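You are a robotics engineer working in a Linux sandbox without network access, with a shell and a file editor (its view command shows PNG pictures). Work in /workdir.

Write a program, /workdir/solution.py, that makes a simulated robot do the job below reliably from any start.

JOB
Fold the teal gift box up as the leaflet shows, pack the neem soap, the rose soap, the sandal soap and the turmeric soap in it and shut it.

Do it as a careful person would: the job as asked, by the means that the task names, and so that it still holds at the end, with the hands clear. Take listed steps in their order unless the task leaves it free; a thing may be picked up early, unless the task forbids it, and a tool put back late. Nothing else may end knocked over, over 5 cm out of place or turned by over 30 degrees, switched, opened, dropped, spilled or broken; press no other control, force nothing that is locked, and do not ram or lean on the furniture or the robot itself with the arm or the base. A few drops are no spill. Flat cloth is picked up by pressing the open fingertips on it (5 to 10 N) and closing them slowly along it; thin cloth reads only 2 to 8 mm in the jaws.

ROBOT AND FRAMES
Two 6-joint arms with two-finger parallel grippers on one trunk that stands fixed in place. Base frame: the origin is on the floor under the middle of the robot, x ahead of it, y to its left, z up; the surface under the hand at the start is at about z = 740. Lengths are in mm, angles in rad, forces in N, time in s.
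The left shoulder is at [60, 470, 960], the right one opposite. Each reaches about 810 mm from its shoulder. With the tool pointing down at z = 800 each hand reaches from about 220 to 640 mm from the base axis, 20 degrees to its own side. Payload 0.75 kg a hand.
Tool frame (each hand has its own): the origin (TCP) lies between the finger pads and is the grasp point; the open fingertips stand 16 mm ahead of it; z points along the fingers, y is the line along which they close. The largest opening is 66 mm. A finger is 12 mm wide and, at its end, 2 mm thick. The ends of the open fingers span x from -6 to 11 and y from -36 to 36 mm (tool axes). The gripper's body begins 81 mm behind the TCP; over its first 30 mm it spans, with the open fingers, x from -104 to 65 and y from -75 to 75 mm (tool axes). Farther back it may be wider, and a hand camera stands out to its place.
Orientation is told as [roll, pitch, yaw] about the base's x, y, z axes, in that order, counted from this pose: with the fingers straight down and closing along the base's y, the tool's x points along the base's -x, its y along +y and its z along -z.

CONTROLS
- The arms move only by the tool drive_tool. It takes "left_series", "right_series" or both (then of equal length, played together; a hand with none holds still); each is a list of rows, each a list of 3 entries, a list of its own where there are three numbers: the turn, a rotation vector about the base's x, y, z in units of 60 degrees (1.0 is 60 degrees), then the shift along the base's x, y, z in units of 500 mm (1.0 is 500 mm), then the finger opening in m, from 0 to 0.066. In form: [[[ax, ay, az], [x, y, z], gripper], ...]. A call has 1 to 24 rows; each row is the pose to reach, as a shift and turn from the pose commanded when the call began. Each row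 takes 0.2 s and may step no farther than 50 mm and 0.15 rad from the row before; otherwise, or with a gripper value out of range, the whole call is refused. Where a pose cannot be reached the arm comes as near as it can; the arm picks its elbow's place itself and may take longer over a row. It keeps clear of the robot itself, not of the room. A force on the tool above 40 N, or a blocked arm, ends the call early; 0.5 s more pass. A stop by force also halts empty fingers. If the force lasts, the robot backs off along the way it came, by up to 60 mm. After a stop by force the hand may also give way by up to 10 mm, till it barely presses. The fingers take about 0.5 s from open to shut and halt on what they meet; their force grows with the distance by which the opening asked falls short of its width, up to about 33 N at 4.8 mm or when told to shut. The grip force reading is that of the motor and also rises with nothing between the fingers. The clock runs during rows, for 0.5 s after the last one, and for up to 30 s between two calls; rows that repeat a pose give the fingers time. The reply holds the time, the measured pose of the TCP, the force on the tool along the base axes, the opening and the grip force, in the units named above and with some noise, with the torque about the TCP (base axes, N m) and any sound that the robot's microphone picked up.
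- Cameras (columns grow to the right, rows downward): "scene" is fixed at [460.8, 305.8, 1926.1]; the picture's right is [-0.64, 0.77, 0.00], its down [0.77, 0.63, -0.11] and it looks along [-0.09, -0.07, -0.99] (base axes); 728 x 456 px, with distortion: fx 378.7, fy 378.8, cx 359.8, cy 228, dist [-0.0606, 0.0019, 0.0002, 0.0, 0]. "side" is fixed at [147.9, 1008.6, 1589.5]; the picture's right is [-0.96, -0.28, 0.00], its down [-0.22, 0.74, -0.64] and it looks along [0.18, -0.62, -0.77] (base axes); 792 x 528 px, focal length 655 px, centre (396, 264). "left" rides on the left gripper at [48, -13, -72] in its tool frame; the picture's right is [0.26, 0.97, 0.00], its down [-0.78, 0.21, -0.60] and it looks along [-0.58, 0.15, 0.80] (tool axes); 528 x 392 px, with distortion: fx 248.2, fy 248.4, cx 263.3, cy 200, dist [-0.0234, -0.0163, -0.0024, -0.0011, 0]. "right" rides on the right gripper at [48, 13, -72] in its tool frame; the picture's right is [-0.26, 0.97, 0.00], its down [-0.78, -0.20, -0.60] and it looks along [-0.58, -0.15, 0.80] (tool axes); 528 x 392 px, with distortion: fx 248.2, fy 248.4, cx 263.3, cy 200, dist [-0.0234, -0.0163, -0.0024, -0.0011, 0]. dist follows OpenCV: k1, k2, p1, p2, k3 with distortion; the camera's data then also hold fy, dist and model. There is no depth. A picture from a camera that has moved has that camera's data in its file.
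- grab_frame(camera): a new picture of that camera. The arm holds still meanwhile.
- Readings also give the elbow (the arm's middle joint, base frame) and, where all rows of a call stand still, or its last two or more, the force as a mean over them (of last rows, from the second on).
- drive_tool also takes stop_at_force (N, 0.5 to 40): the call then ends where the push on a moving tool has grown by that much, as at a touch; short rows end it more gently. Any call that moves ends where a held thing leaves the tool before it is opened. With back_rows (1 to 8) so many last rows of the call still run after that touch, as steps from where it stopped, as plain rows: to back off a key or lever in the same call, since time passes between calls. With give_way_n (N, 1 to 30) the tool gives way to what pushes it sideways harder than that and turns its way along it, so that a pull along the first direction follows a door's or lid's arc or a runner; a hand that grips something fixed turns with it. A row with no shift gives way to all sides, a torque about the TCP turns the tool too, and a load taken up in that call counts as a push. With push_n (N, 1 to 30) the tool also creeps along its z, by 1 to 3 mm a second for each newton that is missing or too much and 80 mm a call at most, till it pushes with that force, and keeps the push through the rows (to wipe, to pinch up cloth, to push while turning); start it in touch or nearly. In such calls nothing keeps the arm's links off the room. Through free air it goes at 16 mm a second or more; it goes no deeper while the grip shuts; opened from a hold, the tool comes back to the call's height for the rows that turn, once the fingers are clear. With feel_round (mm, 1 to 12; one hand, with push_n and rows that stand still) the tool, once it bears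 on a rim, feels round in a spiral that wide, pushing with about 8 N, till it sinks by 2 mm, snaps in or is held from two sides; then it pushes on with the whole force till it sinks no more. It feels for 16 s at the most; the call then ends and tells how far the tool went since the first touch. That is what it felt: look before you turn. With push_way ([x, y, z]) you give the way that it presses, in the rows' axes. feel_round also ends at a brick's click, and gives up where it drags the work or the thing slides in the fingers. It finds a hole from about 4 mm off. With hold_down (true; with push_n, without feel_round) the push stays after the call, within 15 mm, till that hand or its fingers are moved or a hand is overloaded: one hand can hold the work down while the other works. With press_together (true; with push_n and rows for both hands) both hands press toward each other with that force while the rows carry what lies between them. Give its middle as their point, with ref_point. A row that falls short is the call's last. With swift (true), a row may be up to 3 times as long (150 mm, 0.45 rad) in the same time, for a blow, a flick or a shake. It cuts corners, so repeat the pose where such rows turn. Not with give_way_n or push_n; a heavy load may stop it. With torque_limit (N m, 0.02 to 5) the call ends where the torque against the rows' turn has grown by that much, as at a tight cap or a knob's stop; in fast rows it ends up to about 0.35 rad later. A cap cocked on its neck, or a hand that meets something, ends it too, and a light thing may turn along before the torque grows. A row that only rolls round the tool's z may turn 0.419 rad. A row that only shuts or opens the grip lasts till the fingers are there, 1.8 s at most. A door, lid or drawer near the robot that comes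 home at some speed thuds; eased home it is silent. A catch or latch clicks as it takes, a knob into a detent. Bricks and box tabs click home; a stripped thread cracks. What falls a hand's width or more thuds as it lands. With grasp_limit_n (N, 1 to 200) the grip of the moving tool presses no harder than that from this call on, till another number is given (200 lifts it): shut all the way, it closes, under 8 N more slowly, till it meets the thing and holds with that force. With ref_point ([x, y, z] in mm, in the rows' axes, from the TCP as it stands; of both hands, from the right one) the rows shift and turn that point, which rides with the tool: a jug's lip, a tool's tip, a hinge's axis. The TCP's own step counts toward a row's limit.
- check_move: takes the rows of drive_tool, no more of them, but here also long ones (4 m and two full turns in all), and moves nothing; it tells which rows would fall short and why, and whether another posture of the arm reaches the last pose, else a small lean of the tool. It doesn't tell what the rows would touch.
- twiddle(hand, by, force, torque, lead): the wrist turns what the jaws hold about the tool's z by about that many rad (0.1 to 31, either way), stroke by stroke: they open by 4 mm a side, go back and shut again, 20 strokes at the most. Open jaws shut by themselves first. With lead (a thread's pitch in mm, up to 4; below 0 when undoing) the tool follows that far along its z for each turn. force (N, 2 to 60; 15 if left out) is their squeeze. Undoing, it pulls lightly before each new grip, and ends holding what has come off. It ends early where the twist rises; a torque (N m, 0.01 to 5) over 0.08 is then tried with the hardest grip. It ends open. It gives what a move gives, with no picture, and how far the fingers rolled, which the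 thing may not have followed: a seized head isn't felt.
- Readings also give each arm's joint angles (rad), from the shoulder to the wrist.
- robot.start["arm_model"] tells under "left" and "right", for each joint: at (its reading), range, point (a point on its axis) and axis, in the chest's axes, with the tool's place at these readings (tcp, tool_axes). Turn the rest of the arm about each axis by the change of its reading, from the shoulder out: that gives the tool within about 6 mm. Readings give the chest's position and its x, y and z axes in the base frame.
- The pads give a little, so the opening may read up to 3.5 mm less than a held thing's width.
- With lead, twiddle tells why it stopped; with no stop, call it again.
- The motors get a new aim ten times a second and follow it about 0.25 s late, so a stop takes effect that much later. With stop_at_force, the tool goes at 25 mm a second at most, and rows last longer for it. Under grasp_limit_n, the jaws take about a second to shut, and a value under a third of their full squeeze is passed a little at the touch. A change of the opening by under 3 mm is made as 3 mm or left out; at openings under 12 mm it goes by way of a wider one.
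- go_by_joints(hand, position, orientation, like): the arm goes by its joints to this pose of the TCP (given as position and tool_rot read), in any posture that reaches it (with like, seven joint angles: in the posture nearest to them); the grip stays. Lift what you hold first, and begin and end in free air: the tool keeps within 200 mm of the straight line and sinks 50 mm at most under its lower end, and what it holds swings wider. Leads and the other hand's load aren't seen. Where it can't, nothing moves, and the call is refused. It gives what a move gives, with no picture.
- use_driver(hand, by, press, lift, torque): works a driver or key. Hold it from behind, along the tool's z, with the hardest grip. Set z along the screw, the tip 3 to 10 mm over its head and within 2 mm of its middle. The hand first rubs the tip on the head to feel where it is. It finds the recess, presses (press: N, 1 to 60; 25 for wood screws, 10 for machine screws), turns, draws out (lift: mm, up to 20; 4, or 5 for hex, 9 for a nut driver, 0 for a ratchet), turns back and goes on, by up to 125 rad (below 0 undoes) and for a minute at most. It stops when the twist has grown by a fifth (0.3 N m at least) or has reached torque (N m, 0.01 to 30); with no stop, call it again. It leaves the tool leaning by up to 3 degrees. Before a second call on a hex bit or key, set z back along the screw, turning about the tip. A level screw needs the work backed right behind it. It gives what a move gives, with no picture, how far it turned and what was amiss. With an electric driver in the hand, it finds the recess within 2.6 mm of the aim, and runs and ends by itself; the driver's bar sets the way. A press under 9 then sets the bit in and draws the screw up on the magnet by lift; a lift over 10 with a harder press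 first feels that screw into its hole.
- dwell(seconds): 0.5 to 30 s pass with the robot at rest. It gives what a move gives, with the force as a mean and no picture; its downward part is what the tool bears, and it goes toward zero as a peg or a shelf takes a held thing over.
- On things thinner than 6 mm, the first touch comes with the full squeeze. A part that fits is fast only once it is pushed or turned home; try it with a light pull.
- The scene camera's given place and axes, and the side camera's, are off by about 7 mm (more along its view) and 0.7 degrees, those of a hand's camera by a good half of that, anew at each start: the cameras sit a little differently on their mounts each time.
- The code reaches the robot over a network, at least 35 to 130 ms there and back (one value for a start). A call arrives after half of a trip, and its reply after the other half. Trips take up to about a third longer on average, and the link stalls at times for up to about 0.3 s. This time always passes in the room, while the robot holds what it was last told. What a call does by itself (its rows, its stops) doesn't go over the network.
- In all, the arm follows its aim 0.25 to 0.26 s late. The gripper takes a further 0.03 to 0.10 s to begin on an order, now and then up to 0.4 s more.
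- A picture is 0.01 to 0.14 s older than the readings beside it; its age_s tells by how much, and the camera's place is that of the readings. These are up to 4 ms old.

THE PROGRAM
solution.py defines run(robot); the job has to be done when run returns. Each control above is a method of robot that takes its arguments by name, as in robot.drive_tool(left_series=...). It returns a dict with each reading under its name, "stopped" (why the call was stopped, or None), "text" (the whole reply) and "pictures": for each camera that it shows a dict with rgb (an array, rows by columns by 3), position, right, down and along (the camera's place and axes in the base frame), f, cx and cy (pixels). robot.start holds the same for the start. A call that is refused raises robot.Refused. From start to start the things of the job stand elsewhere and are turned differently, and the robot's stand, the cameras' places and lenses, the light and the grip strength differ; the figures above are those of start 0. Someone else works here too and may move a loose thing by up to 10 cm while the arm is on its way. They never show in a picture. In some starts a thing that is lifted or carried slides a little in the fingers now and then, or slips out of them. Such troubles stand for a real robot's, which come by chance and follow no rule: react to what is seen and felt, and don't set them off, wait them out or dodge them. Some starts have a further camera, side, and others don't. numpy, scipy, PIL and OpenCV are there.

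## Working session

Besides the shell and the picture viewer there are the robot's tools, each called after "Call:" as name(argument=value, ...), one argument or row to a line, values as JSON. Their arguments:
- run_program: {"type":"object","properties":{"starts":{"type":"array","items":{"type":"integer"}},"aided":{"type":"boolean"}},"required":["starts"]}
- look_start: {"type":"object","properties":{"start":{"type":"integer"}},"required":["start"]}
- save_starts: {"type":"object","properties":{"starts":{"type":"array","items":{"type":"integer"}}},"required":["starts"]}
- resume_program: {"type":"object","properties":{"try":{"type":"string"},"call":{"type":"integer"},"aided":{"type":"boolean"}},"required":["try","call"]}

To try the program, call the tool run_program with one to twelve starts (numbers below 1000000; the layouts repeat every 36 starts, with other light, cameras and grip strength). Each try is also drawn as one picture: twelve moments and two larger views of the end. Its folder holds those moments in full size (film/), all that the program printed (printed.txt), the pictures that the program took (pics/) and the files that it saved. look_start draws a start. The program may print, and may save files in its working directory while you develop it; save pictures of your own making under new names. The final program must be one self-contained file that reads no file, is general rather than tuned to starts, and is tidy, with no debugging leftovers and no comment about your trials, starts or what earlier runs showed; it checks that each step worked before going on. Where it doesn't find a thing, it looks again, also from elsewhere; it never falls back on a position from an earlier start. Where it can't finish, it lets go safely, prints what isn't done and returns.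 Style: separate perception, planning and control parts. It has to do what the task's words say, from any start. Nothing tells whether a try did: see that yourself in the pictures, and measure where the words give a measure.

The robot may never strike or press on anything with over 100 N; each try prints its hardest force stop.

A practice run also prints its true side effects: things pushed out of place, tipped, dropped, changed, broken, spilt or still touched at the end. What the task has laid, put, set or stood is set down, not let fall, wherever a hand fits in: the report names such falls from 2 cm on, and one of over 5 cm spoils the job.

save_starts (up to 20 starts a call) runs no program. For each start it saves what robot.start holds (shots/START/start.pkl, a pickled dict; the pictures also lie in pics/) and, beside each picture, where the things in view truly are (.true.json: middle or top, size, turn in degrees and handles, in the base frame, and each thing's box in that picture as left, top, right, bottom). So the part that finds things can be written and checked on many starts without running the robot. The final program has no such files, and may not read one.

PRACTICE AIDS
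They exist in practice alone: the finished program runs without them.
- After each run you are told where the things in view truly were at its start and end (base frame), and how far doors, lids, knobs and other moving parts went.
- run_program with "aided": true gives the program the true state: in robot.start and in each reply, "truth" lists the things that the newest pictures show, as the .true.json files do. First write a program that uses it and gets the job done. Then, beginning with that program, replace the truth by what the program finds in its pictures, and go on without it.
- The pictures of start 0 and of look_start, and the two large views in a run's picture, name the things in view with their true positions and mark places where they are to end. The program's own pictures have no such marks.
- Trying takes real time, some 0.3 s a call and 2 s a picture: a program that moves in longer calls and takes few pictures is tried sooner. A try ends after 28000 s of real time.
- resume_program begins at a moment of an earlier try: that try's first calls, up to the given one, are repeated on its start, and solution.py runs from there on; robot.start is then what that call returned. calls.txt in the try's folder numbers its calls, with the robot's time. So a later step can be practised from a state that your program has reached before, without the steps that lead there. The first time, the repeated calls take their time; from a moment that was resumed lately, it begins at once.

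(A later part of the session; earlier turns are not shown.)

```bash
cd /workdir && cat src/e_control.py src/g_run.py src/z_dev.py src/x_run.py src/mk.sh; diff src/d_plan.py dev/src_v1/d_plan.py
```

```text
# ======================================================================================
# Arm control
# ======================================================================================

class Blocked(Exception):
    """A move cannot go on: the hand has met something, the place is out of reach, or the work has moved."""


class Link:
    """The robot, its arms and its latest readings."""

    def __init__(self, robot):
        self.robot, self.readings, self.clicks = robot, robot.start, 0
        self.arms = {side: Arm(self, side) for side in SHOULDER}

    def wait(self, seconds):
        self.readings = self.robot.dwell(seconds=seconds)

    def play(self, arm, steps, **options):
        """Sends an arm its steps of (joints, opening, push); goes on where only a grip has lost touch."""
        while steps:
            rows, states = arm.rows(steps)
            try:
                self.readings = self.robot.drive_tool(**options, **{arm.side + '_series': rows})
            except self.robot.Refused as why:
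                raise Blocked(why) from why
            self.clicks += self.readings['text'].count('click')
            why = self.readings['stopped'] or ('out of reach' if 'out of reach' in self.readings['text'] else None)
            if why:
                self.recover(arm)
                if 'left the tool' not in why:
                    raise Blocked(why)
                done = int(np.argmin([np.abs(q - arm.state.q).sum() for q, _, _ in steps[:len(states)]]))
            else:
                done, (arm.commanded, arm.state) = len(states), states[-1]
            steps = steps[done:]

    def recover(self, moved):
        """A stop ends the commands of both arms, so a hand that was holding the box down presses anew."""
        moved.state = moved.state._replace(gap=min(WIDEST, moved.width()))
        moved.relax(slack=bool(self.readings['stopped']))
        if self.readings['stopped']:
            other = self.arms[OTHER[moved.side]]
            push = other.state.push
            other.relax(slack=True)
            if push.any():
                other.follow([other.aim()._replace(push=push)])


class Arm:
    """One arm, commanded in true coordinates, ahead of its joints' play, sag and give."""
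    PLAY = vec(3, 16, 8, 2, 4.5, 3.5) / 1000        # rad
    SAG = vec(0, 3.2, 1.1, 8, 3, 0) / 1000          # rad per N m of its own weight
    STIFFNESS = vec(105, 245, 280, 30, 80, 12)      # N m per rad
    ROLL_END = JOINT_HIGH[5] - 0.05
    State = namedtuple('State', 'q heading gap push')

    def __init__(self, link, side):
        self.link, self.side, self.flaws = link, side, Flaws(side)
        self.state = self.State(self.joints(), np.zeros(6), min(WIDEST, self.width()), np.zeros(3))
        self.relax()

    def width(self):
        return self.link.readings[self.side + '_width']

    def joints(self):
        """Joint readings, worked back from the tool's pose, which is told more finely."""
        readings = self.link.readings
        fine = inverse(self.side, vec(*readings[self.side + '_position']), tool_axes(readings, self.side))
        coarse = np.delete(readings[self.side + '_joint angles'], 2) * JOINT_SIGNS[self.side]
        return fine if np.abs(fine - coarse).max() < 0.05 else coarse

    def measured(self):
        return Way(*self.flaws.forward(self.joints()), self.width())

    def aim(self):
        return Way(*self.flaws.forward(self.state.q), self.state.gap, self.state.push)

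    def lag(self):
        return np.linalg.norm(self.measured().p - self.aim().p)

    def joints_for(self, p, R, roll):
        """Joints for one pose or many, coming from a roll of the wrist; at the end of its travel the wrist stays behind."""
        q = self.flaws.inverse(p, R)
        q[..., 5] = np.clip(roll + (q[..., 5] - roll + np.pi) % (2 * np.pi) - np.pi, -self.ROLL_END, self.ROLL_END)
        return q

    def solve(self, way, roll=0.0):
        q = self.joints_for(way.p, way.R, roll)
        if joint_margin(q) < 0.01:
            raise Blocked('out of reach')
        return q

    def command(self, state):
        p, R, points, directions = chain(self.side, state.q)
        masses = ((0.8, points[1:3].mean(0), 2), (0.75, points[2:4].mean(0), 3), (1.0, points[3] + R[:, 2] * 85, 6))

        def torques(force, at):
            return (directions * np.cross((at - points) / 1000, force)).sum(1)

        weight = sum(torques(-9.81 * mass * UP, at) * (np.arange(6) < borne_by) for mass, at, borne_by in masses)
        return (state.q - self.SAG * weight + self.PLAY * state.heading
                + torques(state.push, p + R @ TIP) / self.STIFFNESS)

    def relax(self, slack=False):
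        """Take the present pose for the one that was aimed at; slack joints stand in the middle of their play."""
        self.state = self.state._replace(q=self.joints(), push=np.zeros(3))
        self.commanded = self.command(self.state._replace(heading=np.zeros(6)) if slack else self.state)

    def rows(self, steps):
        """The rows of one call, and the command and the state after each step that they take."""
        origin, start = forward(self.side, self.commanded)
        rows, states, state, last = [], [], self.state, self.commanded
        for q, gap, push in steps:
            state = self.State(q, np.clip(state.heading + (q - state.q) / 0.0015, -1, 1), gap, push)
            command = self.command(state)
            parts = ways_between(*(Way(*forward(self.side, joints), gap) for joints in (last, command)), 46, 0.14)
            if rows and len(rows) + len(parts) > 24:
                break
            rows += [[(turn_between(start, way.R) / (np.pi / 3)).tolist(), ((way.p - origin) / 500).tolist(),
                      float(np.clip(gap, 0, WIDEST)) / 1000] for way in parts]
            last = command
            states.append((command, state))
        return rows, states

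    def follow(self, ways, step=30.0, spin=0.11, jaw=100.0, **options):
        """Go straight from way to way, by at most so many mm, rad and mm of opening a row."""
        steps, q = [], self.state.q
        for a, b in zip([self.aim(), *ways], ways):
            for way in ways_between(a, b, step, spin, jaw):
                q = self.solve(way, q[5])
                steps.append((q, way.gap, way.push))
        self.link.play(self, steps, **options)

    def reach(self, way, tolerance=0.7, tries=2):
        """Go to a way through free air, and mend what is left of the error."""
        for _ in range(tries):
            self.relax()
            self.follow([way])
            if self.lag() < tolerance:
                break

    def travel(self, way, height):
        """Rise, and swing by the joints to above a way, with the fingertips so high over the table."""
        def going_up(w, q):
            """Joints on the way up from w, drawing in where the arm is too short."""
            yield q
            top = max(w.p[2], TABLE + height + TIP[2])
            inward = unit((SHOULDER[self.side] - w.p) * (1, 1, 0))
            for z in np.linspace(w.p[2], top, int((top - w.p[2]) / 35) + 2)[1:]:
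                joints = self.joints_for(vec(*w.p[:2], z) + np.arange(0, 200, 5)[:, None] * inward, w.R, q[5])
                if joint_margin(joints).max() > 0.02:
                    yield joints[np.argmax(joint_margin(joints) > 0.02)]

        self.relax()
        rise, fall = list(going_up(self.aim(), self.state.q)), list(going_up(way, self.solve(way)))
        count = int((np.abs(fall[-1] - rise[-1]) / vec(0.08, 0.08, 0.08, 0.13, 0.13, 0.13)).max()) + 1
        swing = [*np.linspace(rise[-1], fall[-1], count + 1)[1:], fall[-1]]
        self.link.play(self, [(q, self.state.gap, np.zeros(3)) for q in rise[1:]] + [(q, way.gap, np.zeros(3)) for q in swing])

    def get_to(self, way, height):
        """Travel with an empty hand; where that is broken off, draw back and try once more."""
        try:
            self.travel(way, height)
        except Blocked:
            self.draw_back(self.state.gap, 25)
            self.travel(way, height)

    def draw_back(self, gap, distance):
        """Lets go and retreats: along the fingers if the arm can, else upwards, else up and away from the trunk."""
        for direction in (-self.aim().R[:, 2], UP, unit(UP + X)):
            with suppress(Blocked):
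                self.relax()
                way = self.aim().opened(gap)
                return self.follow([way, way, way.shifted(direction * distance)], jaw=12)

    def pinch(self, force):
        self.follow([self.aim().opened(0)] * 3, jaw=8, grasp_limit_n=force)

    def slide_down(self, force):
        """Bears down on what is pinched, and eases the grip till the fingers slide."""
        self.relax()
        down = self.aim()._replace(gap=0, push=-force * UP)
        self.follow([down])
        self.follow([down] * 3, grasp_limit_n=8)
        self.relax()

    def let_go(self, gap=26.0, distance=APPROACH):
        way = self.aim().shifted(0).opened(gap)
        self.follow([way, way, way.backed(distance)], jaw=12)

    def press(self, way):
        """Come down on the way's point and bear on it with its push."""
        self.reach(way.shifted(UP * 4.5))
        self.follow([way.shifted(UP * 0.5), way], step=3)

    def press_flat(self, way):
        """Press on something that lies flat on the table, and learn from the touch how high the hand truly is."""
        self.press(way)
        for _ in range(4):
            error = self.measured().p[2] - way.p[2] - 0.5
            if error > 8:
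                raise Blocked('the hand has come down on something')
            self.flaws.shoulder[2] -= error
            if abs(error) < 0.9:
                return
            self.follow([way], step=3)

    def rock_off(self):
        """Eases a leaning fingertip towards upright where it stands, for it may have dug into the card."""
        way = self.aim()
        tip, axis = way.p + way.R @ TIP, np.cross(UP, way.R[:, 2])
        if np.linalg.norm(axis) > sin(30):
            self.follow([tips_at(tip + UP / 2, turn(unit(axis), angle) @ way.R, way.gap) for angle in (0, 8, 16, 24)])

    def lift(self, by=70.0):
        way = self.aim()
        self.follow([way.shifted(UP * 3), way.shifted(UP * by)])


def run(robot):
    job = Job(robot)
    todo = [name for name, _ in job.steps]
    for name, step in job.steps:
        try:
            job.do(step)
            todo.remove(name)
        except (Unfinished, robot.Refused) as why:
            print(f'Given up on {name}: {why}.')
            job.free_hands()
            if step != job.shut_lid:   # an open lid does not keep the tray from being put back
                break
    print('Not done: ' + ', '.join(todo) + '.' if todo else 'The box is folded, packed and shut.')


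# ---- development only
import os, pickle, time, traceback
np.set_printoptions(linewidth=220, suppress=True, precision=0)
NAMES = {n: 'teal gift box ' + n.replace('wing', 'lid wing').replace('flap', 'lid flap') for n in CREASES}
SHORT = {n: ''.join(w[0] for w in n.split()) for n in CREASES}
class D: override, peeking, job, records, frame = False, set(), None, [], np.zeros(3)
def log(*a):
    with open('log.txt', 'a') as f: print(*[round(float(x), 1) if isinstance(x, (float, np.floating)) else x for x in a], file=f)
Arm.grip_force = lambda s: s.link.readings[s.side + '_grip_force']
class Counting:
    before = spy = None
    def __init__(s, robot): s.robot, s.n, s.start, s.t, s.Refused = robot, 0, robot.start, 0, robot.Refused
    def __getattr__(s, name):
        def call(**kw):
            r = getattr(s.robot, name)(**kw); s.n += 1
            if name == 'grab_frame': s.last = r
            else:
                s.t = r['time']; t = [l for l in r['text'].split('\n') if any(w in l.lower() for w in ('heard', 'reach', 'leant', 'struck'))]
                if r['stopped'] and s.before:
                    held = [k for k in ('left', 'right') if k + '_series' not in kw and D.job.arms[k].state.push.any()]
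                    if held: log('   stop', s.n, r['stopped'][:60], 'holder F', np.int32(s.before[held[0] + '_force']), '->', np.int32(r[held[0] + '_force'])); s.spy = held[0]
                elif s.spy: log('   again', s.n, [k[0] + str(len(v)) for k, v in kw.items() if 'series' in k], np.int32(r[s.spy + '_force'])); s.spy = None
                s.before = r
                if t or (r['stopped'] and 'left the tool' not in r['stopped']): log('  !!', s.n, [k[0] for k in kw if 'series' in k], (r['stopped'] or '')[:70], str(t)[:100], *[np.int32(r[k[:-6] + 'force']) for k in kw if 'series' in k])
            return r
        return call
def true_box(th, x):
    """Pose and angles from the truth, nan where not in view."""
    out = np.full(17, np.nan)
    for n, f in NAMES.items():
        if f in th: out[ANGLE[n]] = th[f]['now']
    if 'teal gift box' in th:
        b = th['teal gift box']; yaw = x[2] + (b['yaw'] + 90 - x[2] + 180) % 360 - 180; num = den = 0
        for n in ('left side', 'right side', 'front wall', 'back wall'):
            if NAMES[n] in th:
                a = np.cross(PANELS[n].outward, UP) @ turn(UP, yaw).T; t = vec(*th[NAMES[n]]['axis']); c = np.cross(a, t * np.sign(a @ t))[2]; num += np.degrees(c); den += 1
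        out[:3] = *b['centre'][:2], yaw + (num / den if den else 0)
        out[:3] += D.frame; out[:2] += np.radians(D.frame[2]) * vec(40 - out[1], out[0] - 345)
    return out
class TracedEyes(Eyes):
    def shoot(s, *cameras):
        out = []
        for c in cameras:
            p = Eyes.shoot(s, c)[0]; p.n, p.truth = s.robot.n, {t['name']: t for t in s.robot.last.get('truth') or []}; out.append(p)
        return out
    def adopt(s, fit): s.fit = fit; return Eyes.adopt(s, fit)
    def report(s, kind, pictures, before, guesses, ok, t0):
        th = {}
        for p in pictures[-3:]: th.update(p.truth)
        x = s.fit.x; true = true_box(th, x); e = x[:17] - true
        D.records.append(dict(kind=kind, pics=[(p.n, p.camera) for p in pictures], before=before, guesses=guesses, after=x, true=true, th=th, ok=ok))
        pickle.dump((s.mounts, D.records), open('records.pkl', 'wb'))
        show = [n for n in CREASES if abs(x[ANGLE[n]] - before[ANGLE[n]]) > 4 or abs(e[ANGLE[n]]) > 5 or any(n in g for g in guesses)]
        with np.printoptions(precision=1):
            log(s.robot.n, f't{s.robot.t:.0f}', kind, np.int32(x[:3]), 'e', e[:3], f'{s.fit.agreeing}/{s.fit.contradicted}', '' if ok else 'UNSOUND',
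                *[f"{SHORT[n]}={x[ANGLE[n]]:.0f}" + ('' if np.isnan(true[ANGLE[n]]) else f"({true[ANGLE[n]]:.0f})") for n in show], f'{time.process_time() - t0:.1f}s')
        if D.override and kind == 'look' and th:
            if np.nanmax(np.abs(np.r_[e[:3], 0]) / (3.5, 3.5, 1.5, 1)) > 1 and D.job.fine: s.box.pose = true[:3].copy(); log('   OVERRIDE pose')
            for n in CREASES:
                if abs(e[ANGLE[n]]) > 7 or not ok and not np.isnan(true[ANGLE[n]]): s.box.angles[n] = true[ANGLE[n]]; log('   OVERRIDE', n)
            return True
        return ok
    def calibrate(s, pictures, search=False):
        b, t0 = s.unknowns(), time.process_time(); ok = s.report('cal', pictures, b, [], Eyes.calibrate(s, pictures, search), t0)
        if len(pictures) > 3: log('   errors', s.errors)
        D.job.fine = len(pictures) > 10
        if D.job.fine: D.frame = D.frame + (D.records[-1]['after'][:3] - D.records[-1]['true'][:3]); D.job.fine = list(D.frame)
        return ok
    def locate(s, pictures, guesses):
        b, t0 = s.unknowns(), time.process_time(); return s.report('look', pictures, b, guesses, Eyes.locate(s, pictures, guesses), t0)
    def box_is_in_place(s, pictures):
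        ok = Eyes.box_is_in_place(s, pictures)
        if not ok: x = s.unknowns(); log('   hover', s.robot.n, f'MOVED {true_box(pictures[0].truth, x)[:3] - x[:3]}')
        return ok
def peek(tag, arm=None, cams=('scene',)):
    job = D.job; th = {}
    for p in job.eyes.shoot(*cams): th.update(p.truth)
    true = true_box(th, job.eyes.unknowns()); o = ''; back = turn(UP, -job.box.pose[2]); seen = job.__dict__.setdefault('shown', np.zeros(17))
    if arm: o = f"{arm.side[0]} err {back @ (arm.measured().p - arm.aim().p)} w {arm.width()}/{arm.state.gap:.0f} g {arm.grip_force()} F {back @ job.link.readings[arm.side + '_force']}"
    if th.get('teal gift box', {}).get('tilt', 0) > 0.8: o += f" TILT {th['teal gift box']['tilt']}"
    log('     ', job.link.robot.n, tag, o, '|', np.r_[(back @ vec(*(true - job.eyes.unknowns()[:17])[:2], 0))[:2], true[2] - job.box.pose[2]], *[f'{SHORT[n]}={true[ANGLE[n]]:.0f}' for n in CREASES if abs(true[ANGLE[n]] - seen[ANGLE[n]]) > 1.5])
    job.shown = np.where(np.abs(true - seen) > 1.5, true, seen)
STACK = []
def traced(cls, name, brief=None):
    plain = getattr(cls, name)
    def wrapper(s, *a, **k):
        if brief: log(' ', name, *brief(s, *a, **k))
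        STACK.append(name)
        try: return plain(s, *a, **k)
        except Blocked as why: log('   blocked in', name, str(why)[:50]) if brief else 0; raise
        finally: STACK.pop()
    setattr(cls, name, wrapper)
for name in ('turn_ears', 'roll_front', 'raise_wall', 'lock_front', 'close_lid', 'raise_lid', 'tuck_flap', 'free_hands', 'press_lid'): traced(Job, name, lambda s, *a: [])
for name in ('slide', 'carry', 'push_box', 'slide_tray'): traced(Job, name, lambda s, g: [np.array(g).ravel()])
for name in ('prise', 'bend'): traced(Job, name, lambda s, arm, lever, *a: [arm.side, lever.hinge[:2], lever.flip])
traced(Job, 'carry_soap', lambda s, n, *a: [n])
def after(cls, name, then):
    plain = getattr(cls, name)
    def wrapper(s, *a, **k): r = plain(s, *a, **k); then(s, r, *a); return r
    setattr(cls, name, wrapper)
def followed(arm, r, *a):
    if STACK and STACK[-1] in D.peeking and sys._getframe(2).f_code.co_name == STACK[-1]: peek(f'L{sys._getframe(2).f_lineno}', arm, CAMERAS)
import sys
after(Arm, 'follow', followed)
after(Arm, 'slide_down', lambda s, r, f: D.peeking and peek('slid', s))
after(Arm, 'pinch', lambda s, r, f: log('   pinch', s.width(), s.grip_force()))
after(Arm, 'press_flat', lambda s, r, w: log('   touch', s.side, s.flaws.shoulder[2] - D.job.eyes.flaws(s.side).shoulder[2], 'err', np.round(s.measured().p - w.p, 1).tolist()))
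after(Lever, 'prising', lambda s, r, b, t, w, p: log('   slack', w - s.depth - b))
after(Link, 'wait', lambda s, r, t: STACK[-1:] in (['prise'], ['bend']) and log('   widths', *[f'{a.width()}/{a.state.gap:.0f} g{a.grip_force()} F{np.linalg.norm(r0[k + "_force"]):.0f}' for r0 in [s.readings] for k, a in s.arms.items() if a.state.push.any()]))
def seen_tray(s, r):
    th = {k: v for p in s.pictures[-3:] for k, v in p.truth.items()}; t = th.get('guest soap tray')
    log('  tray', s.tray, t and s.tray - (*t['centre'][:2], s.tray[2] - (s.tray[2] - t['yaw'] + 90) % 180 + 90))
after(Job, 'look_for_tray', seen_tray)
def seen_soap(s, r, name):
    th = {k: v for p in s.pictures[-3:] for k, v in p.truth.items()}; t = th.get(name)
    log('  ', name, r, 'in box', (turn(UP, -s.box.pose[2]) @ (r - s.box.pose))[:2], t and ('e', r - (*t['centre'][:2], r[2] - (r[2] - t['yaw'] + 90) % 180 + 90), t['centre'][2], t['tilt']))
after(Job, 'look_for_soap', seen_soap)
def keep(job, *_):
    arms = {k: {f: tuple(v) if f == 'state' else v.__dict__ if f == 'flaws' else v for f, v in a.__dict__.items() if f != 'link'} for k, a in job.arms.items()}
    job.kept[job.link.robot.n] = pickle.dumps((arms, job.box.pose, job.box.angles, job.eyes.errors, job.eyes.mounts, job.tray, job.home, job.watching, job.fine, job.eyes.worked))
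    pickle.dump((job.kept, job.planner and job.planner.room.__dict__), open('kept.pkl', 'wb'))
after(Job, 'look', keep); after(Job, 'calibrate', keep)
def begin(robot, source=None, n=None):
    job = D.job = Job.__new__(Job); job.kept, job.fine = {}, False
    if source and 'pictures' not in robot.start or source and len(robot.start['pictures']) < 3: robot.start['pictures'] = pickle.load(open('/workdir/shots/0/start.pkl', 'rb'))['pictures']
    Job.__init__(job, Counting(robot)); job.eyes.__class__ = TracedEyes
    if source:
        kept, room = pickle.load(open(f'/workdir/runs/{source}/kept.pkl', 'rb')); job.link.robot.n = n
        arms, job.box.pose, job.box.angles, job.eyes.errors, job.eyes.mounts, job.tray, job.home, job.watching, job.fine, job.eyes.worked = pickle.loads(kept[n])
        D.frame = np.array(job.fine or np.zeros(3)); job.planner = Planner(Room.__new__(Room)); job.planner.room.__dict__.update(room)
        for k, d in arms.items(): job.arms[k].__dict__.update(d); job.arms[k].state = Arm.State(*d['state']); job.arms[k].flaws = Flaws(k); job.arms[k].flaws.__dict__.update(d['flaws'])
    return job
def steps(job, first=0, last=99):
    try:
        for name, step in job.steps[first:last]: log('==', name); job.do(step)
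        print('DONE', job.link.robot.n, job.link.robot.t)
    except (Unfinished, Blocked) as why: log('UNFINISHED', why); print('UNFINISHED', name, why)
    except Exception: log(traceback.format_exc()); print(traceback.format_exc()[-500:])
def resumed(robot, *cases):
    """Begins at the one of the cases (run, call) whose time fits."""
    def when(run, n): return [float(l.split()[1]) for l in open(f'/workdir/runs/{run}/calls.txt') if l.split()[0] == str(n)][0]
    run, n = min(cases, key=lambda c: abs(when(*c) - robot.start.get('time', 0)) if 'time' in robot.start else 0)
    log('resumed', run, n); return begin(robot, run, n)
def run(robot):
    steps(begin(robot), 0, 99)
#!/bin/sh
# sh mk.sh            -> development build (x_run.py);  sh mk.sh final -> the finished program
cd /workdir/src; B="a_geometry.py b_box.py c_sight.py c_things.py c_track.py d_plan.py e_control.py f_job.py"
if [ "$1" = final ]; then cat $B g_run.py > ../solution.py; else cat $B z_dev.py ${1:-x_run.py} > ../solution.py; fi
195,197c195,197
< def base_holding_way():
<     """Shut fingers hold the empty box down by its base, leaning away from the lid."""
<     return tips_at(vec(8, 0, CARD - 0.5), axes(vec(sin(25), 0, -cos(25)), -Y), 0, push=-12 * UP, lowest=True)
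---
> def soap_holding_way():
>     """Shut fingers hold the packed box down by a soap of the front row."""
>     return tips_at(vec(-9, -41, CARD + SOAP[2] - 1), axes(vec(sin(25), 0, -cos(25)), -Y), 0, push=-12 * UP, lowest=True)
348,361c348,349
< def back_steps(angles):
<     """The options for holding the box down, pushing the back wall upright and, before that, raising it off the table."""
<     return [[Option('right', [base_holding_way(), base_holding_way().shifted(UP * 70)], None)],
<             [Option('left', sum(lid_lowering_ways(30, 1)[:2], [])[::2], None)],
<             [Option('left', with_approach(lid_raising_ways(angles, flip)[0][::5]), flip) for flip in FLIPS]]
< 
< 
< def soap_steps():
<     return [[Option('right', [soap_way(vec(u, v + off, CARD), 90, flip, 44)], flip) for flip in FLIPS]
<             for u, v, off in SOAP_PLACES]
< 
< 
< def lid_steps():
<     """The options for the right hand and the left one in shutting the lid."""
---
> def lid_steps(angles):
>     """The options for the right hand and the left one in shutting the lid and, before that, for raising it."""
363,364c351,353
<     return [[Option('right', [*front_leaving_ways(), *flap_reaching_ways(tucking[0]), *tucking], None)],
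<             [Option('left', sum(lid_lowering_ways(46, 2), [])[::3] + wing_leaving_ways()[::3] + backing_ways(), None)]]
---
>     return [[Option('right', [soap_holding_way(), *front_leaving_ways(), *flap_reaching_ways(tucking[0]), *tucking], None)],
>             [Option('left', sum(lid_lowering_ways(30, 1), [])[::3] + wing_leaving_ways()[::3] + backing_ways(), None)],
>             [Option('left', with_approach(lid_raising_ways(angles, flip)[0][::5]), flip) for flip in FLIPS]]
```

```bash
cd /workdir && cp dev/final_v1.py solution.py && ls start0/pics && ls runs | tail -30 && cat src/mock.py && cat dev/brief.py dev/pic.py
```

```text
000_left.json
000_left.png
000_right.json
000_right.png
000_scene.json
000_scene.png
000_side.json
000_side.png
097_start25
098_start27
099_start27
100_start27
101_start27
102_start27
103_start28
103_start29
103_start31
103_start32
103_start34
103_start35
103_start43
103_start46
103_start47
103_start54
103_start55
103_start61
104_start1008
104_start1009
104_start1010
104_start1011
104_start1012
104_start1013
104_start1014
104_start1015
104_start1016
104_start1017
104_start1018
104_start1019
import os,sys,pickle,json,glob,runpy,numpy as np
sys.path.insert(0,'/workdir/dev')
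import kin as K
from scipy.spatial.transform import Rotation as Rot
class Mock:
    class Refused(Exception): pass
    def __init__(s,n):
        s.start=pickle.load(open(f'/workdir/shots/{n}/start.pkl','rb')); s.th={}
        for f in glob.glob(f'/workdir/shots/{n}/pics/*.true.json'):
            for t in json.load(open(f))['things']: s.th[t['name']]=t
        s.r=dict(s.start); s.r['text']=''; s.t=0; s.calls=0; s.q={h:K.joints(s.r,h) for h in K.SH}; s.first=True; s.gap=99
    def put(s,h,q):
        s.q[h]=q; p,R=K.fk(h,q); s.r[h+'_position']=p; s.r[h+'_tool_rot']=Rot.from_matrix(R@K.R0).as_euler('xyz'); s.r[h+'_joint angles']=np.insert(q*K.SG[h],2,0)
    def hull(s,h):
        grid=lambda xs,ys,zs:np.array([[x,y,z] for x in np.linspace(*xs) for y in np.linspace(*ys) for z in np.linspace(*zs)])
        if not hasattr(s,'H'): s.H=np.r_[grid((-37,25,4),(-75,75,9),(-72,-103,3)),grid((40,62,2),(-28,28,4),(-73,-93,2)),grid((-114,-40,5),(-22,22,3),(-96,-145,4)),grid((-35,35,4),(-40,40,4),(-103,-230,7)),grid((-15,15,2),(-40,40,3),(16,-60,4))]
        p,R=K.fk(h,s.q[h]); return p+s.H@R.T
    def drive_tool(s,**kw):
        from scipy.spatial import cKDTree
        for h in K.SH:
            ser=kw.get(h+'_series')
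            if not ser: continue
            assert len(ser)<=24
            p0,R0=K.fk(h,s.q[h]); lp,lR=p0,R0; o='left' if h=='right' else 'right'; T=cKDTree(s.hull(o)); worst=[99,99]
            for a,d,g in ser:
                p=p0+np.array(d)*500; R=Rot.from_rotvec(np.array(a)*np.pi/3).as_matrix()@R0
                assert np.linalg.norm(p-lp)<50 and Rot.from_matrix(R@lR.T).magnitude()<0.15 and 0<=g<=0.066,(p-lp,Rot.from_matrix(R@lR.T).magnitude(),g)
                q=K.ik(h,p,R,s.q[h])
                if K.margin(q)<0: print('MOCK out of reach',h,p,q); continue
                s.put(h,q); lp,lR=p,R; s.r[h+'_width']=max(g*1000,55) if kw.get('grasp_limit_n')==11 else max(g*1000,39) if getattr(s,'doing',0)=='carry_soap' else max(g*1000,2); P=s.hull(h)
                worst=np.minimum(worst,[T.query(P,distance_upper_bound=60)[0].min(),np.maximum(P[:,0]-183,P[:,2]-830).min()])
                if h=='right':
                    pts=s.G['chain'](h,q)[2]; A=np.linspace(pts[2],pts[3],8); A=A[A[:,1]<s.edge-20]; s.head=max(s.head,A[:,2].max(initial=0))
                s.bent=min(s.bent,(round(q[2]-.196,2),getattr(s,'doing','')))
            if worst[0]<18 or worst[1]<4: print('MOCK close',getattr(s,'doing',0),h,np.round(p),np.round(worst))
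            n=len(ser)
        s.t+=0.5+0.2*n; s.calls+=1; s.r['time']=s.t; return dict(s.r)
    def dwell(s,seconds): assert 0.5<=seconds<=30; s.t+=seconds; return dict(s.r)
    def grab_frame(s,camera): return {'pictures':s.r['pictures'],'truth':[],'text':''}
def dry(n,verbose):
    m=Mock(n); G={}; exec(open('/workdir/solution.py').read(),G); Eyes,Job=G['Eyes'],G['Job']; place,vec=G['place'],G['vec']; th=m.th; J=[]; said=[]; m.G=G; m.head=0; m.bent=(9,''); m.edge=G['Room'](G['View'](G['Picture']('scene',m.start['pictures']['scene']),np.zeros(6))).right
    b=th['teal gift box']; so=[v['centre'] for k,v in th.items() if k.endswith(' soap')]; t=th.get('guest soap tray',{'centre':np.mean(so,0),'yaw':45})
    S=dict(tray=np.array([*t['centre'][:2],t['yaw']%180],float),first=True,packed={}); scene=G['Picture']('scene',m.start['pictures']['scene'])
    Eyes.shoot=lambda s,*c:[scene]*len(c)
    def cal(s,p,search=False):
        if S['first']: s.box.pose=vec(*b['centre'][:2],b['yaw']+90.); S['first']=False
        return True
    def loc(s,p,g):
        s.box.angles.update({k:min(v,88) if 'side' in k else v for k,v in g[0].items()}); return True
    Eyes.calibrate,Eyes.locate,Eyes.box_is_in_place=cal,loc,lambda s,p:True
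    G['find_tray']=lambda v:(S['tray'].copy(),1)
    G['find_soap']=lambda v,name,fl:(S['packed'].get(name,np.r_[place(S['tray'],vec(*[(42,52),(-42,52),(42,-52),(-42,-52)][list(G['SOAP_HUES']).index(name)],0))[:2],S['tray'][2]+90]),np.ones(1))
    def wrap(name,then):
        f=getattr(Job,name)
        def w(s,*a):
            m.doing=name
            try: f(s,*a)
            except G['Blocked'] as e: print('MOCK blocked',name,e,s.box.pose); raise
            then(s,*a)
        setattr(Job,name,w)
    def tray(s,stops): S['tray']=stops[-1]; said.append('T%d,%d'%tuple(stops[-1][:2]))
    def soap(s,name,soap,down,off): S['packed'][name]=np.r_[place(s.box.pose,down.p-vec(0,off,0)+down.R@G['TIP'])[:2],s.box.pose[2]+90]
    def click(s,*a): s.link.clicks+=2
    wrap('slide_tray',tray); wrap('carry_soap',soap); wrap('lock_front',click)
    for k in('slide','carry','push_box'): wrap(k,lambda s,g,k=k:said.append(k[0]+'%d,%d,%d'%tuple(s.box.pose)))
    def creased(s,arm,lever,angle,goal=None,pull=None):
        goal=goal if pull is None else None
        name=[n for n in G['CREASES'] if np.allclose(G['Lever'](n,0,1).outward,lever.outward) and abs(G['Lever'](n,0,1).depth-lever.depth)<.01 and abs((G['Lever'](n,0,1).hinge-lever.hinge)@lever.outward)<.1][0]
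        s.box.angles['wall top' if name=='inner wall' else name]=22 if goal is None else 40 if angle<30 else 0.56*goal; said.append('P' if goal is None else 'B')
    wrap('prise',creased); wrap('bend',creased)
    for k in('turn_ears','roll_front','raise_lid','close_lid'): wrap(k,lambda s,*a,k=k:said.append(k[0].upper()))
    G['Arm'].press_flat=G['Arm'].press
    G['print']=lambda *a:said.append(' '.join(a)[:60] if 'Not' in a[0] else 'ok')
    G['run'](m); print(n,m.calls,round(m.t),'head',round(m.head),*m.bent,*said)
if __name__=='__main__':
    os.chdir('/tmp')
    for n in sys.argv[1:]: dry(int(n),0)
import sys,re
# one line per step of each run's log: what was done and what went amiss
for run in sys.argv[1:]:
    L=open(f'/workdir/runs/{run}/log.txt').read().split('\n'); o=''; last=None
    for l in L:
        w=l.split()
        if not w: continue
        if w[0]=='==': o+=' |'
        elif w[0] in('prise','bend'): last=w[0][0]
        elif w[0] in('slide','carry','slide_tray','push_box','turn_ears','roll_front','raise_wall','lock_front','close_lid','tuck_again','press_lid','carry_soap'): o+=' '+{'slide':'s','carry':'c','slide_tray':'T','push_box':'P','turn_ears':'E','roll_front':'ROLL','raise_wall':'up','lock_front':'LOCK','close_lid':'LID','tuck_again':'TUCK','press_lid':'PRESS','carry_soap':'S'}[w[0]]
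        elif w[0]=='!!': o+=' click' if 'click' in l else f' !{w[1]}'+('(thud)' if 'thud' in l else '(reach)' if 'reach' in l else '')
        elif w[0]=='blocked' and 'stopped' not in l: o+=' ['+' '.join(w[3:8])+']'
        elif 'MOVED' in l: o+=' MOVED'
        elif 'UNSOUND' in l: o+=' UNSOUND'+w[0]
        elif len(w)>2 and w[2]=='look':
            if last:
                k=[x for x in w if re.match(r'(ls|rs|wt|rw|lw|f)=',x)]; k=[x for x in k if not x.startswith('wt')] or k
                o+=f' {last}'+(re.sub(r'.*=','',k[-1]) if k else '?')
            last=None; t=w[1]
        elif w[0] in('UNFINISHED','Traceback'): o+=' '+l[:90]
    print(run,t,o)
import sys,glob,os,subprocess
# usage: pic.py RUN cols scale call call ... -> /tmp/m.png
run=sys.argv[1]
grabs=[int(l.split()[0]) for l in open(f'/workdir/runs/{run}/calls.txt') if 'grab_frame' in l]
fs=sorted([f for f in glob.glob(f'/workdir/runs/{run}/pics/*.png') if '/000_' not in f],key=lambda f:int(os.path.basename(f).split('_')[0]))
m=dict(zip(grabs[::-1],fs[::-1])) if len(fs)<len(grabs) and not os.environ.get('FRONT') else dict(zip(grabs,fs))
sel=[m[min(m,key=lambda k:abs(k-int(c)))] for c in sys.argv[4:]]; print(sel)
subprocess.run(['python3','/workdir/mont.py','/tmp/m.png',sys.argv[2],sys.argv[3],*sel])
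```

View /workdir/start0/pics/000_side.png

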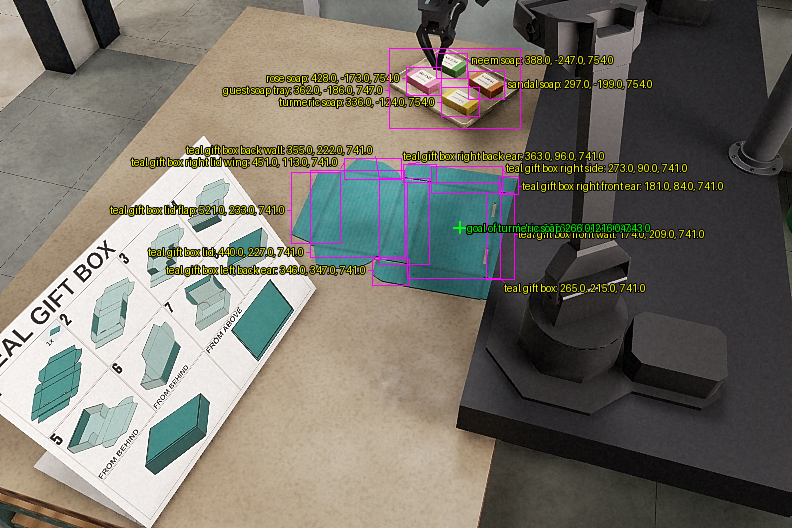

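```bash
cd /workdir && cat src/c_track.py src/b_box.py src/c_things.py
```

```text
# ---- Keeping track

CAMERAS = ('scene', 'left', 'right')
CAMERA_SPREAD = np.r_[8, 8, 8, 10, 10, 10, [4, 4, 4, 5, 5, 5, 15, 8, 8, 50, 50, 50, 3, 3, 3, 4, 4] * 2]
AIMING_STEPS = np.concatenate([UNKNOWNS[ERRORS['scene']][3:] * 8] + [UNKNOWNS[ERRORS[side]][9:12] * 40 for side in SHOULDER])
SWEEPS = {name: np.arange(-50 if name.endswith('ear') else 0, 111, 10) for name in CREASES}   # where creases are looked for


class Box:
    def __init__(self):
        self.pose, self.angles = vec(350, 150, 0), dict.fromkeys(CREASES, 0.0)

    def height(self):
        return footprint(self.angles)[:, 2].max()

    def middle(self):
        edges = footprint(self.angles)
        return place(self.pose, (edges.min(0) + edges.max(0)) / 2)


def tool_axes(readings, side):
    return Rotation.from_euler('xyz', readings[side + '_tool_rot']).as_matrix() @ FINGERS_DOWN


def merit(fit):
    return fit.agreeing - fit.contradicted


def is_sound(fit):
    return fit.agreeing > 40 and fit.contradicted < 0.5 * fit.agreeing


class Eyes:
    """Takes the pictures, and keeps what they tell of the box and of the cameras' errors."""

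    def __init__(self, robot):
        self.robot, self.box, self.errors, self.mounts = robot, Box(), np.zeros(len(CAMERA_SPREAD)), {}
        self.worked = set()   # the creases that may no longer be flat
        for side in SHOULDER:
            camera, tool = Picture(side, robot.start['pictures'][side]), tool_axes(robot.start, side)
            self.mounts[side] = tool.T @ (camera.p - robot.start[side + '_position']), tool.T @ camera.R

    def shoot(self, *cameras):
        return [Picture(camera, self.robot.grab_frame(camera=camera)['pictures'][camera], self.mounts.get(camera))
                for camera in cameras]

    def unknowns(self, angles=()):
        return np.r_[self.box.pose, list({**self.box.angles, **dict(angles)}.values()), self.errors]

    def views(self, pictures):
        return views_of(pictures, self.unknowns())

    def flaws(self, side):
        return Flaws(side, self.unknowns()[ERRORS[side]][6:])

    def adopt(self, fit):
        """Takes a fit over if it agrees with the pictures."""
        if is_sound(fit):
            self.box.pose, self.box.angles = fit.x[POSE].copy(), dict(zip(CREASES, fit.x[ANGLES]))
            self.errors = fit.x[ANGLES.stop:]
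        return is_sound(fit)

    def calibrate(self, pictures, search=False):
        """Finds the flat blank and, from its outline, how far the cameras and the joints' readings are off."""
        def refine(x):
            x = climb(lambda x: likeness(views_of(pictures, x), x), x, np.r_[POSE_STEPS / 2, AIMING_STEPS], 2)[0]
            spread = np.r_[50, 50, 10, np.zeros(len(CREASES)), CAMERA_SPREAD]
            return fit_edges(pictures, x, x * (np.arange(len(x)) < ANGLES.stop), spread, (16, 12, 8, 5, 3, 2, 2))

        starts = search_table(self.views(pictures), self.unknowns()) if search else [self.unknowns()]
        return self.adopt(max(map(refine, starts), key=merit))

    def locate(self, pictures, guesses):
        """Finds the box, whose angles are likely to be as before but for one of the guesses."""
        views = self.views(pictures)
        loose = [name for name in CREASES if any(name in guess for guess in guesses)]
        steps = np.r_[POSE_STEPS / 4, UNKNOWNS[[ANGLE[name] for name in loose]] * 8]
        freedom = np.array([name in loose for name in CREASES])
        self.worked |= set(loose)

        def score(expected, x):
            change = np.abs(x - expected)[ANGLES]
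            return likeness(views, x) - np.where(freedom, 0.8 * change, np.minimum(6 * change, 120 + 0.5 * change)).sum()

        def on_edges(x, expected):
            free = freedom | (np.abs(x - expected)[ANGLES] > 0)
            return fit_edges(pictures, x, x, np.r_[20, 20, 5, 2 + 4 * free, 0 * self.errors], (5, 3, 2, 2))

        def refine(starts):
            """The likeliest shape; or one of the guesses as it stands, where that agrees much better with the edges."""
            rough = [climb(partial(score, x), x, POSE_STEPS / 2, 2)[0] for x in starts]
            expected, (x, _) = max(((x, climb(partial(score, x), x, steps * 2, 2)) for x in rough), key=lambda pair: pair[1][1])
            for name in sorted(filter(self.worked.__contains__, SWEEPS), key=lambda name: name not in loose):
                x = max([x, *(x + UNKNOWNS[ANGLE[name]] * (angle - x[ANGLE[name]]) for angle in SWEEPS[name])],
                        key=partial(score, expected))
            changed = np.abs(x - expected)[ANGLES] > 0
            x = climb(partial(score, expected), x, np.r_[POSE_STEPS / 8, UNKNOWNS[ANGLES][changed | freedom] * 5], 1)[0]
            likeliest = on_edges(x, expected)
            return max([likeliest, *(on_edges(x, x) for x in rough)], key=lambda fit: merit(fit) + 25 * (fit is likeliest))

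        starts = [self.unknowns(guess) for guess in guesses]
        return self.adopt(refine(starts)) or self.adopt(refine([x for start in starts for x in search_table(views, start)]))

    def box_is_in_place(self, pictures):
        x = self.unknowns()
        score = partial(likeness, self.views(pictures))
        best, value = climb(score, x, POSE_STEPS / 2, 2)
        return np.abs((best - x)[POSE] / (9, 9, 4)).max() < 1 or value < score(x) + 60


# ======================================================================================
# The box: u (x) points from the base to the lid, v (y) to the left, z up from the table
# ======================================================================================

CARD = 2.8
Panel = namedtuple('Panel', 'parent hinge outward outline')   # as it lies in the flat blank


def cut_blank():
    def flat(points):
        return np.array([[u, v, CARD / 2] for u, v in points])

    def both_halves(points):
        return flat(points + [(u, -v) for u, v in reversed(points)])

    def across(parent, u, half):
        return Panel(parent, vec(u, 0, CARD / 2), X * np.sign(u), both_halves(half))

    panels = {
        'base': Panel(None, None, None, both_halves([(-66.5, 101.5), (66.4, 101.5)])),
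        'front wall': across('base', -66.5, [(-66.5, 101.5), (-115.2, 101.5)]),
        'wall top': across('front wall', -115.2, [(-115.2, 99.3), (-121.7, 99.3)]),
        'inner wall': across('wall top', -121.7, [(-121.7, 99.3), (-167, 96.5), (-167, 73), (-170.2, 71),
                                                  (-170.2, 41), (-167, 39)]),
        'back wall': across('base', 66.4, [(66.4, 101.5), (114.4, 101.5)]),
        'lid': across('back wall', 114.4, [(114.4, 97.2), (237.5, 97.2)]),
        'flap': across('lid', 237.5, [(237.5, 92), (276.5, 81)]),
    }
    for name, s in (('left', 1), ('right', -1)):
        def beside(parent, hinge, outward, points):
            return Panel(parent, vec(hinge[0], s * hinge[1], CARD / 2), outward, flat([(u, s * v) for u, v in points]))

        panels[name + ' side'] = beside('base', (0, 101.5), s * Y,
                                        [(-63.5, 101.5), (-63.5, 149.7), (63, 149.7), (63, 101.5)])
        panels[name + ' front ear'] = beside(name + ' side', (-63.5, 126), -X,
                                             [(-63.5, 104.5), (-122, 104.5), (-122, 138), (-104, 148), (-63.5, 148)])
        panels[name + ' back ear'] = beside(name + ' side', (63, 126), X,
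                                            [(63, 104.5), (118, 104.5), (118, 138), (100, 148), (63, 148)])
        panels[name + ' wing'] = beside('lid', (188, 97.2), s * Y, [(120.5, 97.2), (125, 112.5), (140, 126),
                                                                    (163, 137.5), (214, 137.5), (229.5, 97.2)])
    return panels


PANELS = cut_blank()
CREASES = [name for name in PANELS if name != 'base']
SOAP = vec(70, 40, 21)
TRAY, TRAY_FLOOR = vec(190, 220, 14), 4.0


def panel_frames(angles):
    """For each panel, (R, t) that take its points from the flat blank to their folded place."""
    frames = {'base': (np.eye(3), np.zeros(3))}
    for name in CREASES:
        panel = PANELS[name]
        R, t = frames[panel.parent]
        fold = turn(np.cross(panel.outward, UP), angles[name])
        frames[name] = R @ fold, t + R @ (panel.hinge - fold @ panel.hinge)
    return frames


def footprint(angles, names=tuple(PANELS)):
    """Points along the edges of the panels."""
    return np.concatenate([along_outline(PANELS[name].outline, 40) @ R.T + t
                           for name, (R, t) in panel_frames(angles).items() if name in names])


def depth(name):
    """How far a panel reaches from its crease."""
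    panel = PANELS[name]
    return 45.3 if name == 'inner wall' else ((panel.outline - panel.hinge) @ panel.outward).max()


# ---- The tray, the soaps and the room

def find_tray(views):
    """The pose of the tray, which is less red than the table and has a bright rim; and how well it shows."""
    rim = along_outline(rectangle(*TRAY[:2] - 5), 14)
    outward = np.sign(rim) * (np.abs(rim) > TRAY / 2 - 3) * (1, 1, 0)
    rim, outward = (points[np.abs(outward).sum(1) == 1] for points in (rim, outward))

    def score(poses):
        total = 0
        for view in views:
            def at(layer, out, height):
                return view.read(layer, view.pixels(place(poses, rim + outward * out + UP * height)))

            picture = view.picture
            plain = at(picture.is_plain, 10, 0) * at(picture.is_plain, -10, TRAY_FLOOR)
            step = at(picture.tint[..., 0], 10, 0) - at(picture.tint[..., 0], -10, TRAY_FLOOR)
            total += (np.clip(step / 0.015, -1, 1) * plain).mean(1)
        return total / len(views)

    poses = block(np.arange(290, 740, 14), np.arange(-500, 60, 14), np.arange(0, 180, 10))
    for spacing in (4, 1.5, 0):
        scores = np.concatenate([score(part) for part in np.array_split(poses, len(poses) // 5000 + 1)])
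        poses = poses[np.argmax(scores)] + block(*[np.arange(-3, 4)] * 3) * spacing * vec(1, 1, 0.6)
    return poses[0], scores.max()


# In the order of packing: each soap's hue, as a direction in the plane of tints, and the breadth of that.
SOAP_HUES = {'neem soap': (140, 25), 'rose soap': (-35, 30), 'sandal soap': (35, 20), 'turmeric soap': (76, 18)}
LABEL, SOAP_SEEN = 43.0, 0.33
WORK_PLACE = vec(480, -80, 0), vec(590, 960)   # pose and size of the area where soaps are looked for


def soap_colour(picture, name):
    hue, breadth = SOAP_HUES[name]
    red, yellow = np.moveaxis(picture.tint, -1, 0)
    near = np.abs(np.degrees(np.arctan2(yellow, red)) - hue) < breadth
    return np.clip((np.hypot(red, yellow) - 0.04) / 0.05, 0, 1) * near * (picture.light > 25)


def find_soap(views, name, floor):
    """The pose of a soap that lies so high over the table, and how clearly (0 to 1) each view shows it."""
    colours = [soap_colour(view.picture, name) for view in views]
    evidence, ones = [colour - 0.35 for colour in colours], [np.ones_like(colour) for colour in colours]
    solid, surround = (np.r_[rectangle(*SOAP[:2] + rim, floor), rectangle(*SOAP[:2] + rim, floor + SOAP[2])] for rim in (0, 30))
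    label = rectangle(LABEL, SOAP[1], floor + SOAP[2])

    def between(pose, outer, inner, layers):
        return vec(*(view.sum_over(layer, place(pose, outer)) - view.sum_over(layer, place(pose, inner))
                     for view, layer in zip(views, layers)))

    def score(pose):
        return between(pose, solid, label, evidence).sum()

    def clearness(pose):
        ends, around = (between(pose, *part, colours) / (between(pose, *part, ones) + 5)
                        for part in ((solid, label), (surround, solid)))
        return ends - around

    def best_of(starts):
        return max((climb(score, start, np.diag([8.0, 8, 8]), 4) for start in starts), key=lambda result: result[1])[0]

    def soap_near(middle):
        tries = [np.r_[middle + turn(UP, yaw)[:2, 0] * along, yaw] for yaw in range(0, 180, 15) for along in (-25, 0, 25)]
        pose = best_of(sorted(tries, key=score)[-4:])
        lengthwise = turn(UP, pose[2]) @ X * (SOAP[0] + LABEL) / 2   # one coloured end may have been taken for the other
        return best_of([pose, pose + lengthwise, pose - lengthwise])

    above = sum(from_above(view, colour, floor + SOAP[2]) for view, colour in zip(views, colours))
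    above = cv2.GaussianBlur(above, (0, 0), 30 / CELL) * (outside(GRID, *WORK_PLACE) < 0)
    poses = []
    while len(poses) < 4 and not any(np.sort(clearness(pose))[-2:].mean() > 0.5 for pose in poses):
        middle = GRID[np.unravel_index(np.argmax(above), above.shape)]
        poses.append(soap_near(middle[:2]))
        above *= np.linalg.norm(GRID - middle, axis=2) > 80
    pose = max(poses, key=lambda pose: clearness(pose).sum())
    return pose, clearness(pose)


class Room:
    """The near and the right edge of the table, and the leaflet's stand, as seen from above."""

    def __init__(self, view):
        picture, xs, ys = view.picture, GRID[:, 0, 0], GRID[0, :, 1]
        seen = from_above(view, np.ones_like(picture.light)) > 0.99
        yellow = from_above(view, np.where(picture.is_teal, 30, picture.yellow.clip(0, 60)))

        def edge(places, strip, axis, before):
            profile = (yellow * seen * strip).sum(axis) / ((seen * strip).sum(axis) + 1e-3)
            enough = (seen * strip).sum(axis) > 8
            rise = (profile[3:] - profile[:-3]) * enough[:-3] * (places[3:] < before)
            return places[np.argmax(rise) + 2] if rise.max() > 0.2 * np.median(profile[enough]) else places[enough][0]

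        self.near = edge(xs, (ys > -250) & (ys < 500), 1, 330)
        self.right = edge(ys, ((xs > 260) & (xs < 620))[:, None], 0, -150)
        paper = (from_above(view, picture.is_white) > 0.5) & (xs > 340)[:, None] & (ys > 200)
        paper = cv2.morphologyEx(np.uint8(paper), cv2.MORPH_OPEN, np.ones((3, 3)))
        free = np.ones(seen.shape, np.uint8)
        for patch in patches(paper, 3000)[:1]:
            cv2.fillConvexPoly(free, cv2.convexHull(np.int32(cells(patch)[:, ::-1])), 0)
        self.from_stand = cv2.distanceTransform(free, cv2.DIST_L2, 5).clip(0, 100) * CELL

    def off_stand(self, points):
        return self.from_stand[tuple(np.moveaxis(cells(points), -1, 0))]

    def on_table(self, points):
        return np.minimum(points[..., 0] - self.near, points[..., 1] - self.right)
```

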